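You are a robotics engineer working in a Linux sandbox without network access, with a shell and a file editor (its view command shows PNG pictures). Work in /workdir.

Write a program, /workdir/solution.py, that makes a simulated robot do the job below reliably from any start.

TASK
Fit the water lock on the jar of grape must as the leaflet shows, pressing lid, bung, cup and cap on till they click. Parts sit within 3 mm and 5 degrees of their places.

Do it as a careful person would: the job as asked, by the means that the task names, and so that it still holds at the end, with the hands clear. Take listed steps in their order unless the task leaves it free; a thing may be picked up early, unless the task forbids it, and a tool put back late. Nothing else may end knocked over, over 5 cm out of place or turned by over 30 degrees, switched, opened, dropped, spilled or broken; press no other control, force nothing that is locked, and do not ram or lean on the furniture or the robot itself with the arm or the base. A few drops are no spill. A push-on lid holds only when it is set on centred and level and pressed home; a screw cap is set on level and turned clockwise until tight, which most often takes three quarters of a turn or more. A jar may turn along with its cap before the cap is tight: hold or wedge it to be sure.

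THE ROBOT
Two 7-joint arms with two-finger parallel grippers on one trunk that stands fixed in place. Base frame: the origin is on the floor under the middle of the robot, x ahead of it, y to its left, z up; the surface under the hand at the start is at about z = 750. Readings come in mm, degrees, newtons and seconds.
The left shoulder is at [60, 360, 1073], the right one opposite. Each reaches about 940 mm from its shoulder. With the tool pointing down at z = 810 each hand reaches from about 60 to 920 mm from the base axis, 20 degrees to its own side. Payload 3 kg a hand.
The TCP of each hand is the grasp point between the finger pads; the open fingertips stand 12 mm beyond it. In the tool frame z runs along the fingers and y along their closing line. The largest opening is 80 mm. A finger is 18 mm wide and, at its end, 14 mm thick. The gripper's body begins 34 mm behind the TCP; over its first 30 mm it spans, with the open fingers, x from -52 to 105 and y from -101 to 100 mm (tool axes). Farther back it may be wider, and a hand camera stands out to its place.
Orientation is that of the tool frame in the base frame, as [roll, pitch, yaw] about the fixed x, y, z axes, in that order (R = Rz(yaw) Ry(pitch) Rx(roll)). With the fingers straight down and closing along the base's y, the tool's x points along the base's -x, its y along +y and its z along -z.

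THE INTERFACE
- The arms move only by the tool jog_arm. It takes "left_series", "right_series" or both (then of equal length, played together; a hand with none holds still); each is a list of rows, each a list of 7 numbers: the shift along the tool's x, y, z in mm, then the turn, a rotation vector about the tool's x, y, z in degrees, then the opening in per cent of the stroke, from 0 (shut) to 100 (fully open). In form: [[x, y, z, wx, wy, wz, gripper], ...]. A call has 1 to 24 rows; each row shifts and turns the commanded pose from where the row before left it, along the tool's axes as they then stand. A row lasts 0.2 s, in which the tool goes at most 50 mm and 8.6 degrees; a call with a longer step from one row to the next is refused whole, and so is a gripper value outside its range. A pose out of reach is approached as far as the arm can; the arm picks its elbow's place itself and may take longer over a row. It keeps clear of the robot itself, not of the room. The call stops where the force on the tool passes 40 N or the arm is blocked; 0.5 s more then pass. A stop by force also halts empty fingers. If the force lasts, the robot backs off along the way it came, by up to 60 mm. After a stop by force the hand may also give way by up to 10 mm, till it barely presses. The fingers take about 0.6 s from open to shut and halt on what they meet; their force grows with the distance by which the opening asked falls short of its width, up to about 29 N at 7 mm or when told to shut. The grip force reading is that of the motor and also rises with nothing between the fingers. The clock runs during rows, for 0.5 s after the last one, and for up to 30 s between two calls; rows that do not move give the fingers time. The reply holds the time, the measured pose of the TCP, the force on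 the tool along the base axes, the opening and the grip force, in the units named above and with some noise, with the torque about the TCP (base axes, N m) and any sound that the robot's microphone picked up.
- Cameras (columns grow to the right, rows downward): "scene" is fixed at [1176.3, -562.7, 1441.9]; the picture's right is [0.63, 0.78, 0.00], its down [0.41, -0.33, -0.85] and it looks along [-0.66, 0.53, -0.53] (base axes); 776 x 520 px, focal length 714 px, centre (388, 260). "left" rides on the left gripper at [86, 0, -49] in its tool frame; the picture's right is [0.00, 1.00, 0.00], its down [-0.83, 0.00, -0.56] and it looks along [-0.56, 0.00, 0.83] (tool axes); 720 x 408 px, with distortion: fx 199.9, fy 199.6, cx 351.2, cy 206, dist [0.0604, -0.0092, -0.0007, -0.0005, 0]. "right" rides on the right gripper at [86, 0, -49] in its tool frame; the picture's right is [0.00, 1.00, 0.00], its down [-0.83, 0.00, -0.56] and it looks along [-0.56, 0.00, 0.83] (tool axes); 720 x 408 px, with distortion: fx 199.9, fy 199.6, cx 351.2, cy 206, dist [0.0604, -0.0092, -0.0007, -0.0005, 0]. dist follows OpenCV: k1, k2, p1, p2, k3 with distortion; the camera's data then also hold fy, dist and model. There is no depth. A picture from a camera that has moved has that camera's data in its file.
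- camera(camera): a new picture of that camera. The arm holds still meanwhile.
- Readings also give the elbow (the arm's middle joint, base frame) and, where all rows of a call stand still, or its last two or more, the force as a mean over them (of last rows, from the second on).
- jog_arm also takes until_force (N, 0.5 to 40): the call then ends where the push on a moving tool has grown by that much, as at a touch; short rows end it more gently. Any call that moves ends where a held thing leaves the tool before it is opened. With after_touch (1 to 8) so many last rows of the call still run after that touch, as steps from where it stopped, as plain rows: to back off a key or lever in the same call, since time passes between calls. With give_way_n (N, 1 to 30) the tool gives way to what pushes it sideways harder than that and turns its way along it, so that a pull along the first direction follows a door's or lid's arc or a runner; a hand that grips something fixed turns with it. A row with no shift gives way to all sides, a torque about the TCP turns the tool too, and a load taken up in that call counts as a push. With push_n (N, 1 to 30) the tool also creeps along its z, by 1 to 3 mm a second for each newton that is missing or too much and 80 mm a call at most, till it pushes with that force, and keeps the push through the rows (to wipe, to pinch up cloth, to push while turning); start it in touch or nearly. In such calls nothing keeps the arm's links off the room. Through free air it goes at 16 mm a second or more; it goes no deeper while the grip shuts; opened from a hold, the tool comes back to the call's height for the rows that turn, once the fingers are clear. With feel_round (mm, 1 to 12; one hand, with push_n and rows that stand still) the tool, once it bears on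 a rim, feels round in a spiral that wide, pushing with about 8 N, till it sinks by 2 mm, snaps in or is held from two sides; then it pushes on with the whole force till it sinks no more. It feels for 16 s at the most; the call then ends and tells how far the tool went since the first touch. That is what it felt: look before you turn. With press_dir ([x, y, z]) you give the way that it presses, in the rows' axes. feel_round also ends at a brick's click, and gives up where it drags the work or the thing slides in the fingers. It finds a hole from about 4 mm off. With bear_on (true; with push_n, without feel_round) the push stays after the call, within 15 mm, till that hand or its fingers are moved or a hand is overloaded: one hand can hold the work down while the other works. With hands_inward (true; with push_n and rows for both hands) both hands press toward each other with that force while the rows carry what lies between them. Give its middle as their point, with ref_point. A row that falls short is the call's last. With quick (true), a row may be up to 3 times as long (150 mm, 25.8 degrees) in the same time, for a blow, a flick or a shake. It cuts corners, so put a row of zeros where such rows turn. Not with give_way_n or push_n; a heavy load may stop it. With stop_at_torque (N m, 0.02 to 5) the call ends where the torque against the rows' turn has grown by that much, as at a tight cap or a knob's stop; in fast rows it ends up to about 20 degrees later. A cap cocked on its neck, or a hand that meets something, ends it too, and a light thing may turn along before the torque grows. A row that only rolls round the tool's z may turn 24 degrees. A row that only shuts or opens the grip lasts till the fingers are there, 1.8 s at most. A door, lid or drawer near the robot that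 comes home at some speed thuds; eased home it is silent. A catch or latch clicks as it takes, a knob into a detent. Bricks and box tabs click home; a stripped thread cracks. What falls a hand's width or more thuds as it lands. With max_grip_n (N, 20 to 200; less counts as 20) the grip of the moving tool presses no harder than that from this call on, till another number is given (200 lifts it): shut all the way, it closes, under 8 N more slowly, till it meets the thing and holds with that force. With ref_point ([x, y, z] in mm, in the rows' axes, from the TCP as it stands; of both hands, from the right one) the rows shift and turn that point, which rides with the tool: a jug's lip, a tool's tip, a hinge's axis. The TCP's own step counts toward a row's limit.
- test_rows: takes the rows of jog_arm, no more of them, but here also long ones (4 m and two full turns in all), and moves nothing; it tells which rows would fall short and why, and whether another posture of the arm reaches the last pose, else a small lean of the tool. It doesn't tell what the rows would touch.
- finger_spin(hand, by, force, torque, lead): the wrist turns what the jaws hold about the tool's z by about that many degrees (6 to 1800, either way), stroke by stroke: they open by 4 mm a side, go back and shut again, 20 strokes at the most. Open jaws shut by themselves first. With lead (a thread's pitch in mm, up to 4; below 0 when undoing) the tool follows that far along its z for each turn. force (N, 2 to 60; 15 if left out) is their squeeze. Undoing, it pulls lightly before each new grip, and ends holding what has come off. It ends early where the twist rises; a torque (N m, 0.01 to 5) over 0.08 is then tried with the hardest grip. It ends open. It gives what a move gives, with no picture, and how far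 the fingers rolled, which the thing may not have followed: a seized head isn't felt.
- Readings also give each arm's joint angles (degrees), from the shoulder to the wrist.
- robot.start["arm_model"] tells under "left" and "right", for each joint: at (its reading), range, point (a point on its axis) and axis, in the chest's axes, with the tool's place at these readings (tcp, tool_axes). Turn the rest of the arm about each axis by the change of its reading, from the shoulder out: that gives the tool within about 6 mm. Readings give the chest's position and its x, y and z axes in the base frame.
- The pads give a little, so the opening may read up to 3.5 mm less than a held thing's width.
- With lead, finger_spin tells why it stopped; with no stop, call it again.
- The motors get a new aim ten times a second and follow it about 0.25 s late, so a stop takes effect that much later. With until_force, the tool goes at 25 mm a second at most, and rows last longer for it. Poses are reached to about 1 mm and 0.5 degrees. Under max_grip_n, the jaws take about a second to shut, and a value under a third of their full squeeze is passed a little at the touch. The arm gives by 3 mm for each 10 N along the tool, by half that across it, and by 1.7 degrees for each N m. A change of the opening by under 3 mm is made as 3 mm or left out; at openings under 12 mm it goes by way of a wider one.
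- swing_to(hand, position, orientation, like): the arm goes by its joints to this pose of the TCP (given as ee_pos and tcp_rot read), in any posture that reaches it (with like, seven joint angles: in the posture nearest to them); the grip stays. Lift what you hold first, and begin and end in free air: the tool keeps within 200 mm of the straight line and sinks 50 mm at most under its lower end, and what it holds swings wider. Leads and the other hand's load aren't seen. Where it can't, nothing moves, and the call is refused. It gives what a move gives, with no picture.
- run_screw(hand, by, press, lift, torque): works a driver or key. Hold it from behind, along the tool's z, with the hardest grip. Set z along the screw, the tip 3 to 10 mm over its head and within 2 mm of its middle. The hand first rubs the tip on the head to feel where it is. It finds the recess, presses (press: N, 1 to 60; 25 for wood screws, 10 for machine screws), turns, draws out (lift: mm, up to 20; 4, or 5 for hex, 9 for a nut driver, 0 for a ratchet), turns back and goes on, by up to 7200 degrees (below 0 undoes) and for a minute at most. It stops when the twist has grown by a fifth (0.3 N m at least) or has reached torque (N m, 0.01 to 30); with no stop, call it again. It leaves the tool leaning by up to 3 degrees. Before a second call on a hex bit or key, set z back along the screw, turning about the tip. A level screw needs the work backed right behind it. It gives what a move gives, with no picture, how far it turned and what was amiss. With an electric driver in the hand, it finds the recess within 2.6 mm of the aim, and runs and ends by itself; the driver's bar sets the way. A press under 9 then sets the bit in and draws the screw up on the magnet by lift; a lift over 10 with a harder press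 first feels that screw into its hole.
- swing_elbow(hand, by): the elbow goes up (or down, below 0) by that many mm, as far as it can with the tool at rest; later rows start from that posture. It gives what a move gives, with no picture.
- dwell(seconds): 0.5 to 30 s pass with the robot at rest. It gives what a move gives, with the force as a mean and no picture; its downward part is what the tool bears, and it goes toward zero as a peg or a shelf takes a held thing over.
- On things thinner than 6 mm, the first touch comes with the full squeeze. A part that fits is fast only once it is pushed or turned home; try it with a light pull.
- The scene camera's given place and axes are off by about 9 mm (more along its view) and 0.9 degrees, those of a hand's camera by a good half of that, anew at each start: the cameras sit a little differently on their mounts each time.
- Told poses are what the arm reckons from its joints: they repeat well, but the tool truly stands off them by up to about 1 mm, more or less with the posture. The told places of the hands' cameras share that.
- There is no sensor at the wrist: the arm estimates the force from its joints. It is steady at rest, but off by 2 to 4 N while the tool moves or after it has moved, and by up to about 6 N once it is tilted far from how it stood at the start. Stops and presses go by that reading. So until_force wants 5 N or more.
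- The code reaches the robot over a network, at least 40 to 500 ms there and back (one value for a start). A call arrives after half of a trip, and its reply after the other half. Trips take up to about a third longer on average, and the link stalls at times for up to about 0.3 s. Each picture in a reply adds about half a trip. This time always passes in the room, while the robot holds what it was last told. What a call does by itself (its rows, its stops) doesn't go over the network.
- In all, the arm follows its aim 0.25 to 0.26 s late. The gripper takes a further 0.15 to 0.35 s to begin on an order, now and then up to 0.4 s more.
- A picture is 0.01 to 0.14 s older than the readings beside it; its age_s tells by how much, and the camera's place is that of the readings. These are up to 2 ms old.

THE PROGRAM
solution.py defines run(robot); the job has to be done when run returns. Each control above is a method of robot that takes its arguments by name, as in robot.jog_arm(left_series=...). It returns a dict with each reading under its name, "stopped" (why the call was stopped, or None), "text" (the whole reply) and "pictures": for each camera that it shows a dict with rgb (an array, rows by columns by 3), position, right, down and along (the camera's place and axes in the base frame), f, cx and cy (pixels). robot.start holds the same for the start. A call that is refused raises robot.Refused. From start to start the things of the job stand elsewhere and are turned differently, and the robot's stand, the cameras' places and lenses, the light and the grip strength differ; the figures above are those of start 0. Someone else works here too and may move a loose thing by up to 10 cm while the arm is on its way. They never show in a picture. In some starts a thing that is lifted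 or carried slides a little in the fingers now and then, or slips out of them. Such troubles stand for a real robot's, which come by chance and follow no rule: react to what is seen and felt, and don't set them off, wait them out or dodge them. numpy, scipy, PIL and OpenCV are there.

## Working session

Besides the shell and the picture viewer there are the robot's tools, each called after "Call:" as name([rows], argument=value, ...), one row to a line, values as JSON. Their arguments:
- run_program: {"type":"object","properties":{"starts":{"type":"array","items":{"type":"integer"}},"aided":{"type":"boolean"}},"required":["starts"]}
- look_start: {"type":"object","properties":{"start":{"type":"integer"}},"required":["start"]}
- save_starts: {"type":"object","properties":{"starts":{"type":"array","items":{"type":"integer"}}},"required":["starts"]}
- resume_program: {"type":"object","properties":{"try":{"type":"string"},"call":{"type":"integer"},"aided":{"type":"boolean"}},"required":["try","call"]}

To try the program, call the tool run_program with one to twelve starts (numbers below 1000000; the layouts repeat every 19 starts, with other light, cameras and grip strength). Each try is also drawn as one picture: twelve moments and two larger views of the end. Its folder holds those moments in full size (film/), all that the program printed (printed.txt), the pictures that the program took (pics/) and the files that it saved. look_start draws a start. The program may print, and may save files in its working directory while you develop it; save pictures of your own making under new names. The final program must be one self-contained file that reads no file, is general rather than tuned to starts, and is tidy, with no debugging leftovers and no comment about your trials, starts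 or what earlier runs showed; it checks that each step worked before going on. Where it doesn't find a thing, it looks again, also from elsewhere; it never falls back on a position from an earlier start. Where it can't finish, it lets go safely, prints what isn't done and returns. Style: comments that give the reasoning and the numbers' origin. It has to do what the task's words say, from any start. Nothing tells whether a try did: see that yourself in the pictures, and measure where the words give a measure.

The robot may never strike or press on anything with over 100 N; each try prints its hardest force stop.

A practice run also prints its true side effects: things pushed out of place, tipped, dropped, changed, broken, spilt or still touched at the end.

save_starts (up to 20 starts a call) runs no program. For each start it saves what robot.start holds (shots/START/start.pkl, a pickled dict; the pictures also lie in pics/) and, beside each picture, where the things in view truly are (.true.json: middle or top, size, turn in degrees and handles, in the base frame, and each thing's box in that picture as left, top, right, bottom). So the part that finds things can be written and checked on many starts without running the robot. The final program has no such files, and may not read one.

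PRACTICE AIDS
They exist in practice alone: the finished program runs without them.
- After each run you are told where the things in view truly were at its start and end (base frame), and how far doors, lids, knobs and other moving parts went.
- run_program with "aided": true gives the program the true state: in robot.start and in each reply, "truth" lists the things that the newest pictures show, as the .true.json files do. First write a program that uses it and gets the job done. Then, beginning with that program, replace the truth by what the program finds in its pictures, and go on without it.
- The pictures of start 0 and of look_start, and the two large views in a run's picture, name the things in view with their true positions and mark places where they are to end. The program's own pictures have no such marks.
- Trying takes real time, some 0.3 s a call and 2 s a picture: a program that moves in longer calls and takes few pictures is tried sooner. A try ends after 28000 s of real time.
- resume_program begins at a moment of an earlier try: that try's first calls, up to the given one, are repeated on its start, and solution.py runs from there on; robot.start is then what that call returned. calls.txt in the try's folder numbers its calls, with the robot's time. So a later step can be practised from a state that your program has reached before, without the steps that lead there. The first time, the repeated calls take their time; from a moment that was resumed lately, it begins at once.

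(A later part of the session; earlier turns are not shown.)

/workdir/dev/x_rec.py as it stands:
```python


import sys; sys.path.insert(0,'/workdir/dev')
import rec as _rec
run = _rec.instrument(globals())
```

View /workdir/dev/v.png

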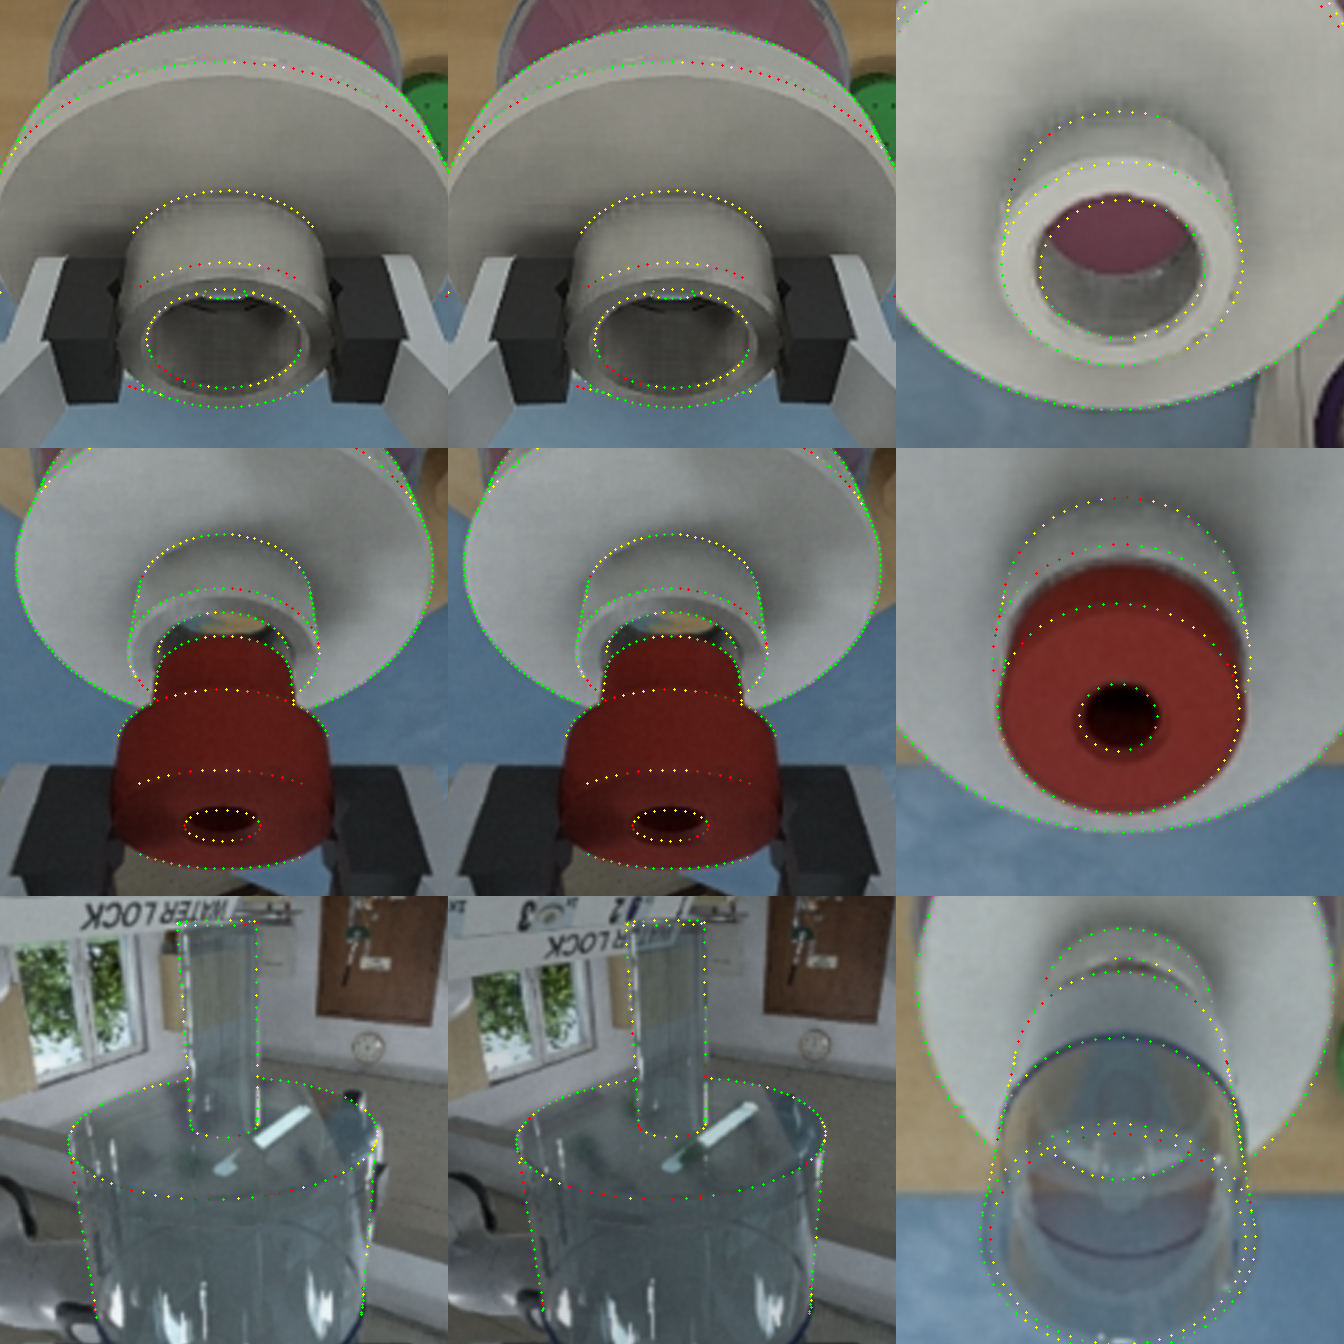

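```bash
cd /workdir; ls dev; cat dev/build.sh; wc -l dev/p*.py
```

```text
__pycache__
a.txt
b.txt
base.py
build.sh
data.py
leaf.png
m0.png
m1.png
m2.png
m3.png
m4.png
mont.py
p1.py
p2.py
p3.py
p4.py
p5.py
p6.py
p7.py
p8.py
parts.png
rec.py
replay.py
scenes.pkl
t_close.py
t_col.py
t_col2.py
t_crop.py
t_dbg.py
t_find.py
t_fit.py
t_lvl.py
t_margin.py
t_overlay.py
t_plan.py
t_show.py
t_vote.py
t_why.py
t_why2.py
v.png
v2.png
x_rec.py
x_survey.py
#!/bin/sh
# build.sh dev -> with recorder; build.sh -> final
cd /workdir/dev
python - "$1" <<'P'
import sys,glob
s='\n\n\n'.join(open(f).read().strip('\n') for f in sorted(glob.glob('p[0-9].py')))+'\n'
if sys.argv[1]=='dev': s+=open('x_rec.py').read()
open('/workdir/solution.py','w').write(s)
compile(s,'solution.py','exec')
P
   87 dev/p1.py
  169 dev/p2.py
  124 dev/p3.py
  213 dev/p4.py
  287 dev/p5.py
  187 dev/p6.py
  113 dev/p7.py
  433 dev/p8.py
 1613 total
```

```bash
cd /workdir/dev; cat p1*.py p2*.py p3*.py
```

```text
"""Fit the water lock on the jar of grape must.

The leaflet's order: lid on the jar, bung into the lid's collar, the cup's stem into the bung,
bell (closed end up) into the cup, cap on the cup.  All but the bell are pressed till they click.

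Every part is round, so each is modelled as a few coaxial tubes.  The same models serve to
measure a part (their edges are fitted to the hand cameras' pictures), to tell what hides what,
and to keep the hand and arm clear.  Units are mm, degrees, newtons and pixels; a pose is a
4 x 4 matrix, in the base frame unless said otherwise.
"""
import itertools
from collections import namedtuple

import cv2
import numpy as np
from scipy import linalg, ndimage
from scipy.spatial.transform import Rotation

# ------------------------------------------------------------------------------------ geometry

X, Y, Z = np.eye(3)


def unit(v):
    return v / np.maximum(np.linalg.norm(v, axis=-1, keepdims=True), 1e-9)


def pose(rotation=np.eye(3), position=(0, 0, 0)):
    rotation, position = np.asarray(rotation, float), np.asarray(position, float)
    T = np.zeros(np.broadcast_shapes(rotation.shape[:-2], position.shape[:-1]) + (4, 4))
    T[..., :3, :3], T[..., :3, 3], T[..., 3, 3] = rotation, position, 1
    return T


def shift(v):
    return pose(position=v)


def turn(axis, degrees):
    """The pose that turns about an axis through the origin; degrees may be an array."""
    angle = np.radians(np.asarray(degrees, float))[..., None, None]
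    K = np.cross(np.eye(3), axis)
    return pose(np.eye(3) + np.sin(angle) * K + (1 - np.cos(angle)) * (K @ K))


def moved(T, v):
    """T shifted by v along the base's axes."""
    return shift(v) @ T


def apply(T, points):
    return points @ np.swapaxes(T[..., :3, :3], -1, -2) + T[..., None, :3, 3]


inv = np.linalg.inv


def angle_between(a, b):
    return np.degrees(np.arccos(np.clip(np.sum(unit(a) * unit(b), -1), -1, 1)))


def axis_pose(position, axis):
    """A pose whose z is the given axis and whose y is level."""
    z = unit(np.asarray(axis, float))
    y = unit(np.cross(Z, z)) if abs(z[2]) < 0.9999 else unit(np.cross(z, X))
    return pose(np.column_stack([np.cross(y, z), y, z]), position)


def tool_down(yaw, tilt):
    """Fingers down, camera toward the robot at yaw 0; a tilt above 0 lowers the camera's side."""
    return turn(Z, yaw) @ pose(np.diag([-1.0, 1, -1])) @ turn(Y, -np.asarray(tilt, float))


def blend(A, B, count):
    """count poses evenly along the straight way from A (left out) to B."""
    u = np.arange(1, count + 1)[:, None] / count
    w = Rotation.from_matrix(A[:3, :3].T @ B[:3, :3]).as_rotvec()
    return pose(A[:3, :3] @ Rotation.from_rotvec(u * w).as_matrix(),
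                A[:3, 3] + u * (B[:3, 3] - A[:3, 3]))


def gap_between(A, B):
    """How far two poses lie apart: (mm, degrees)."""
    return (np.linalg.norm(A[:3, 3] - B[:3, 3]),
            np.degrees(Rotation.from_matrix(A[:3, :3].T @ B[:3, :3]).magnitude()))


# -------------------------------------------------------------------------------------- things

TABLE = 750.0                # the task's height of the work surface
BOARD = TABLE + 8            # top of the wine board

# Tubes as (inner radius, outer radius, from, to) up the part's own axis, as the part sits in the
# finished lock.  The sizes were measured in close pictures and with the jaws.
TUBES = {
    "jar": [(0, 56, 0, 128), (0, 50, 128, 142), (0, 41, 142, 165)],
    "lid": [(41.5, 44.5, 0, 10), (13, 44.5, 10, 13), (13, 19, 13, 29)],
    "bung": [(5.5, 12, 0, 14), (5.5, 17, 14, 26)],
    "cup": [(0, 4.7, 0, 26), (0, 21, 26, 29), (19.5, 21, 29, 81)],
    "bell": [(9.5, 11.5, 0, 38), (0, 11.5, 38, 40)],
    "cap": [(21.7, 24, 0, 11), (0, 24, 11, 14)],
    "holder": [(5.5, 18, 0, 28)],
}
# Dark lines as (radius, height): the glass jar's rim and the clear cup's fill line.
LINES = {"jar": [(39.5, 165)], "cup": [(21.2, 54)]}
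# Height of each part's foot over the jar's foot when the part is home.
SEAT = {"lid": 155.0, "bung": 170.0, "cup": 171.0, "bell": 200.0, "cap": 241.0}
ORDER = list(SEAT)


class Round:
    """A round thing: coaxial tubes about the z of its pose T."""

    def __init__(self, name, T):
        self.name, self.T = name, T
        self.tubes = np.array(TUBES[name], float)
        self.radius, self.height = self.tubes[:, 1].max(), self.tubes[:, 3].max()

    @property
    def axis(self):
        return self.T[:3, 2]

    @property
    def middle(self):
        return self.T[:3, 3] + self.axis * self.height / 2

    def at(self, T):
        return Round(self.name, T)

    def distance(self, points):
        """Signed distance from the thing, its hollows counted as filled."""
        p = apply(inv(self.T), points)
        r, h = np.hypot(p[..., 0], p[..., 1]), p[..., 2]
        best = np.inf
        for _, r1, h0, h1 in self.tubes:
            a, b = r - r1, np.maximum(h0 - h, h - h1)
            best = np.minimum(best, np.where((a > 0) & (b > 0), np.hypot(a, b), np.maximum(a, b)))
        return best

    def hides(self, eye, points, grow=0.0):
        """Which of the points the thing, grown by so much, hides from the eye."""
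        o = apply(inv(self.T), eye[None])[0]
        d = apply(inv(self.T), points) - o
        a = d[:, 0] ** 2 + d[:, 1] ** 2 + 1e-12
        mid = -(d[:, :2] @ o[:2]) / a
        miss = o[:2] @ o[:2] - a * mid ** 2       # squared distance of the ray from the axis
        dz = np.where(np.abs(d[:, 2]) < 1e-9, 1e-9, d[:, 2])
        hit = np.zeros(len(points), bool)
        for r0, r1, h0, h1 in self.tubes:
            ta, tb = (h0 - grow - o[2]) / dz, (h1 + grow - o[2]) / dz
            half = np.sqrt(np.maximum((r1 + grow) ** 2 - miss, 0) / a)
            t0 = np.maximum(np.maximum(np.minimum(ta, tb), mid - half), 0)
            t1 = np.minimum(np.minimum(np.maximum(ta, tb), mid + half), 1)
            bore = np.sqrt(np.maximum(max(r0 - grow, 0) ** 2 * (r0 > 0) - miss, 0) / a)
            hit |= (t1 > t0) & ((t0 < mid - bore) | (t1 > mid + bore))
        return hit

    def edges(self, eye, spacing):
        """Points on its rims, outlines and dark lines, their directions, and which are lines."""
        o = apply(inv(self.T), eye[None])[0]
        points, along, dark = [], [], []
        rims = {(r, h) for r0, r1, h0, h1 in self.tubes for r in (r0, r1) for h in (h0, h1) if r}
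        # Where two tubes of one radius meet there is no rim.
        for lower, upper in zip(self.tubes, self.tubes[1:]):
            rims -= {(r, lower[3]) for r in lower[:2] if r in upper[:2]}
        walls = self.tubes
        if self.name == "jar":                    # bare glass has no edges to rely on
            rims, walls = set(), []
        rings = [(r, h, False) for r, h in sorted(rims)]
        for r, h, is_line in rings + [(r, h, True) for r, h in LINES.get(self.name, [])]:
            a = np.linspace(0, 2 * np.pi, max(12, int(2 * np.pi * r / spacing)), endpoint=False)
            points.append(np.column_stack([r * np.cos(a), r * np.sin(a), np.full(len(a), h)]))
            along.append(np.column_stack([-np.sin(a), np.cos(a), 0 * a]))
            dark += [is_line] * len(a)
        for _, r, h0, h1 in walls:
            if np.hypot(o[0], o[1]) > 1.05 * r:
                count = max(1, int((h1 - h0) / spacing))
                h = h0 + (np.arange(count) + 0.5) * (h1 - h0) / count
                for side in (-1, 1):
                    a = np.arctan2(o[1], o[0]) + side * np.arccos(r / np.hypot(o[0], o[1]))
                    points.append(np.outer(h, Z) + [r * np.cos(a), r * np.sin(a), 0])
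                    along.append(np.tile(Z, (count, 1)))
                    dark += [False] * count
        return apply(self.T, np.vstack(points)), np.vstack(along) @ self.T[:3, :3].T, np.array(dark)

    def balls(self):
        """Balls (x, y, z, radius) in its own frame that cover it, for carrying it past things."""
        return np.array([[(r - 4) * np.cos(a), (r - 4) * np.sin(a), h, 7]
                         for _, r, h0, h1 in self.tubes for h in np.arange(h0 + 3, h1 + 1, 10)
                         for a in np.linspace(0, 2 * np.pi, int(r / 2) + 1, endpoint=False)])

    def lowest(self):
        """Height of its lowest point."""
        lean = np.sqrt(max(0.0, 1 - self.axis[2] ** 2))
        return self.T[2, 3] + min(h * self.axis[2] - r * lean
                                  for _, r, h0, h1 in self.tubes for h in (h0, h1))


class Block:
    """A convex thing with flat faces: a section in x and z, drawn out along y."""

    def __init__(self, name, T, section, width):
        self.name, self.T = name, T
        self.section, self.width = np.array(section, float), width
        step = np.roll(self.section, -1, 0) - self.section
        normals = unit(np.column_stack([step[:, 1], 0 * step[:, 0], -step[:, 0]]))
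        self.normals = np.vstack([normals, Y, -Y])
        self.offsets = np.r_[np.sum(normals[:, ::2] * self.section, 1), width / 2, width / 2]

    @property
    def middle(self):
        return self.T[:3, 3]

    def at(self, T):
        return Block(self.name, T, self.section, self.width)

    def distance(self, points):
        p = apply(inv(self.T), points)
        depth = p @ self.normals.T - self.offsets
        x, z, outside = p[..., 0], p[..., 2], np.inf
        for (x0, z0), (dx, dz) in zip(self.section, np.roll(self.section, -1, 0) - self.section):
            u = np.clip(((x - x0) * dx + (z - z0) * dz) / (dx * dx + dz * dz), 0, 1)
            outside = np.minimum(outside, np.hypot(x - x0 - u * dx, z - z0 - u * dz))
        outside = np.hypot(outside * (depth[..., :-2].max(-1) > 0), depth[..., -2:].max(-1).clip(0))
        return np.where(outside > 0, outside, depth.max(-1))

    def hides(self, eye, points, grow=0.0):
        start = apply(inv(self.T), eye[None]) @ self.normals.T - self.offsets - grow
        rate = (points - eye) @ self.T[:3, :3] @ self.normals.T + 1e-12
        t = -start / rate
        return (np.where(rate < 0, t, 0).max(1).clip(0) < np.where(rate > 0, t, 1).min(1).clip(None, 1))

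    def edges(self, eye, spacing):
        """Points on the outline of its first face (the board's top, the leaflet's page)."""
        (x0, z0), (x1, z1) = self.section[:2]
        w = self.width / 2
        corners = np.array([[x0, -w, z0], [x1, -w, z1], [x1, w, z1], [x0, w, z0]])
        points, along = [], []
        for a, b in zip(corners, np.roll(corners, -1, 0)):
            count = max(4, int(np.linalg.norm(b - a) / (3 * spacing)))
            points.append(a + np.outer((np.arange(count) + 0.5) / count, b - a))
            along.append(np.tile(unit(b - a), (count, 1)))
        points = apply(self.T, np.vstack(points))
        return points, np.vstack(along) @ self.T[:3, :3].T, np.zeros(len(points), bool)


def board_at(T):
    """The wine board: 260 x 420 x 8."""
    return Block("board", T, [(130, 8), (-130, 8), (-130, 0), (130, 0)], 420)


def leaflet_at(T):
    """The leaflet: a leaning A3 page on a stand 193 deep and 265 high; it faces its own +x."""
    return Block("leaflet", T, [(0, 0), (-134, 265), (-193, 0)], 420)


# ---------------------------------------------------------------------------- the robot's shape

HANDS = ("left", "right")
SIDE = {"left": 1, "right": -1}
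CAMERA_AT = np.array([86.0, 0, -49])            # the hand camera in the tool frame, as given
CAMERA_ALONG = unit(np.array([-0.56, 0, 0.83]))
FINGER_TIP, FINGER_HALF = 12.0, 9.0             # tips beyond the TCP; half a finger's width


def grid_of_balls(xs, ys, zs, radius):
    return [(x, y, z, radius) for x in xs for y in ys for z in zs]


def finger_balls(gap):
    """Balls (x, y, z, radius) in the tool frame that fill both fingers at an opening."""
    one = np.array(grid_of_balls((-7.5, 0, 7.5), (1.5, 7, 12.5), (10.5, 5, -1), 2.0)
                   + grid_of_balls((-3, 3), (8,), (-6,), 7.5)
                   + grid_of_balls((-3, 3), (13,), (-15,), 8.0)
                   + grid_of_balls((-3, 3), (18,), (-26,), 9.0)) + [0, gap / 2, 0, 0]
    return np.vstack([one, one * [1, -1, 1, 1]])


def hand_balls(hand):
    """The same for the gripper's body, camera and last wrist link, with 3 mm to spare."""
    return np.array(
        grid_of_balls((-11, 11), np.linspace(-89, 89, 11), (-47,), 16)           # body, low end
        + grid_of_balls((-16, 16), np.linspace(-85, 85, 9), (-70, -90, -108), 19)
        + grid_of_balls((-41,), (-7, 7), (-48, -64, -80), 14)                    # box on its back
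        + [(90, 0, -56, 25), (70, 0, -72, 14), (55, 0, -83, 14), (40, 0, -94, 14)]    # camera
        + grid_of_balls((0,), (0,), (-128, -160, -190, -220, -250), 51)          # wrist
        + grid_of_balls((-14, 14), (SIDE[hand] * 42, SIDE[hand] * 62), (-128,), 31), float)


class Arm:
    """Kinematics of one arm from robot.start["arm_model"]; every method takes batches."""

    def __init__(self, hand, start):
        model = start["arm_model"][hand]
        chest = pose(np.array(start["chest axes"]).T, start["chest position"])
        self.hand = hand
        self.zero = np.array(model["at"])
        self.low, self.high = np.array(model["range"]).T
        self.points = apply(chest, np.array(model["point"]))
        self.axes = unit(np.array(model["axis"]) @ chest[:3, :3].T)
        self.tool = chest @ pose(Rotation.from_matrix(np.array(model["tool_axes"]).T).as_matrix(),
                                 model["tcp"])
        self.shoulder = self.points[0]

    def forward(self, q):
        """Tool poses, and a point and the axis of each joint."""
        T, points, axes = np.tile(np.eye(4), (len(q), 1, 1)), [], []
        for j, (point, axis) in enumerate(zip(self.points, self.axes)):
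            points.append(T[:, :3, :3] @ point + T[:, :3, 3])
            axes.append(T[:, :3, :3] @ axis)
            T = T @ shift(point) @ turn(axis, q[:, j] - self.zero[j]) @ shift(-point)
        return T @ self.tool, np.stack(points, 1), np.stack(axes, 1)

    def jacobian(self, q):
        """Tool poses and Jacobians; 300 mm count as much as one radian."""
        T, points, axes = self.forward(q)
        sweep = np.cross(axes, T[:, None, :3, 3] - points) / 300
        return T, np.concatenate([sweep, axes], 2).transpose(0, 2, 1)

    def solve(self, goals, q, steps=12, centre=0.0):
        """Joint angles for the goals by least joint motion from q, as the arm itself goes;
        centre also draws the joints away from their ends.  Gives them and which goals are met."""
        q = np.array(np.broadcast_to(q, (len(goals), 7)), float)
        middle, half = (self.low + self.high) / 2, (self.high - self.low) / 2
        for step in range(steps + 1):
            T, J = self.jacobian(q)
            twist = Rotation.from_matrix(goals[:, :3, :3] @ T[:, :3, :3].transpose(0, 2, 1))
            error = np.hstack([(goals - T)[:, :3, 3] / 300, twist.as_rotvec()])
            if step == steps:
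                return q, np.linalg.norm(error, axis=1) < 0.002
            pull = -centre * (step < steps - 5) * ((q - middle) / half) ** 5
            rest = error[..., None] - J @ pull[..., None]
            Jt = J.transpose(0, 2, 1)
            dq = pull + (Jt @ np.linalg.solve(J @ Jt + 1e-3 * np.eye(6), rest))[..., 0]
            dq *= np.minimum(1, 0.4 / np.abs(dq).max(1).clip(1e-9))[:, None]
            q = np.clip(q + np.degrees(dq), self.low + 4, self.high - 4)

    def seeds(self, goals, swivel):
        """Elbow-up postures that point at the goals, with the last joint turned to suit."""
        wrist = goals[:, :3, 3] - 200 * goals[:, :3, 2] - self.shoulder
        bearing = -SIDE[self.hand] * np.degrees(np.arctan2(wrist[:, 1], wrist[:, 0]))
        q = np.tile([0, 15.0, swivel, 100, 0, 65, 0], (len(goals), 1))
        q[:, 0] = bearing - swivel
        T, _, axes = self.forward(q)
        have, want, axis = T[:, :3, 1], goals[:, :3, 1], axes[:, 6]
        roll = np.degrees(np.arctan2(np.sum(np.cross(have, want) * axis, 1), np.sum(have * want, 1)))
        middle = (self.low[6] + self.high[6]) / 2
        q[:, 6] = (roll - middle + 180) % 360 - 180 + middle
        return np.clip(q, self.low + 4, self.high - 4)

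    def strain(self, q):
        """A cost that is 0 for an easy posture and grows near joint ends and singular postures."""
        room = np.minimum(q - self.low, self.high - q).min(1)
        weakest = np.linalg.svd(self.jacobian(q)[1], compute_uv=False)[:, -1]
        return 3 * np.clip(1 - room / 25, 0, 1) ** 2 + 8 * np.clip(1 - weakest / 0.3, 0, 1) ** 2

    def balls(self, q):
        """Tool poses, and balls that cover the links from the wrist to the shoulder."""
        T, points, axes = self.forward(q)
        shoulder, elbow, wrist = points[:, 0], points[:, 3], points[:, 4]
        fore = axes[:, 4] * np.sign(np.sum(axes[:, 4] * (wrist - elbow), 1))[:, None]
        # The forearm bulges 130 mm to the inner side at the wrist, along the wrist's hinge.
        inner = axes[:, 5] * -SIDE[self.hand] * np.sign(self.axes[5, 1])
        balls = [(wrist + inner * side - fore * back, radius) for side, back, radius in (
            (0, 0, 62), (45, 0, 58), (80, 0, 56), (80, 50, 54), (65, 100, 54), (45, 150, 58),
            (15, 200, 66), (0, 260, 66), (0, 320, 68), (0, 384, 72))]
        balls += [((wrist + T[:, :3, 3] - 207 * T[:, :3, 2]) / 2, 58)]
        balls += [(elbow + axes[:, 3] * side, 70) for side in (-50, 50)]
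        balls += [(shoulder + u * (points[:, 2] - shoulder), 85) for u in (0, 0.33, 0.67, 1)]
        return T, np.stack([c for c, _ in balls], 1), np.array([r for _, r in balls], float)


def clearance(centres, radii, things):
    """Least distance of each batch of balls from the table and the things."""
    distance = centres[..., 2] - TABLE
    for thing in things:
        distance = np.minimum(distance, thing.distance(centres))
    return (distance - radii).min(-1)
```

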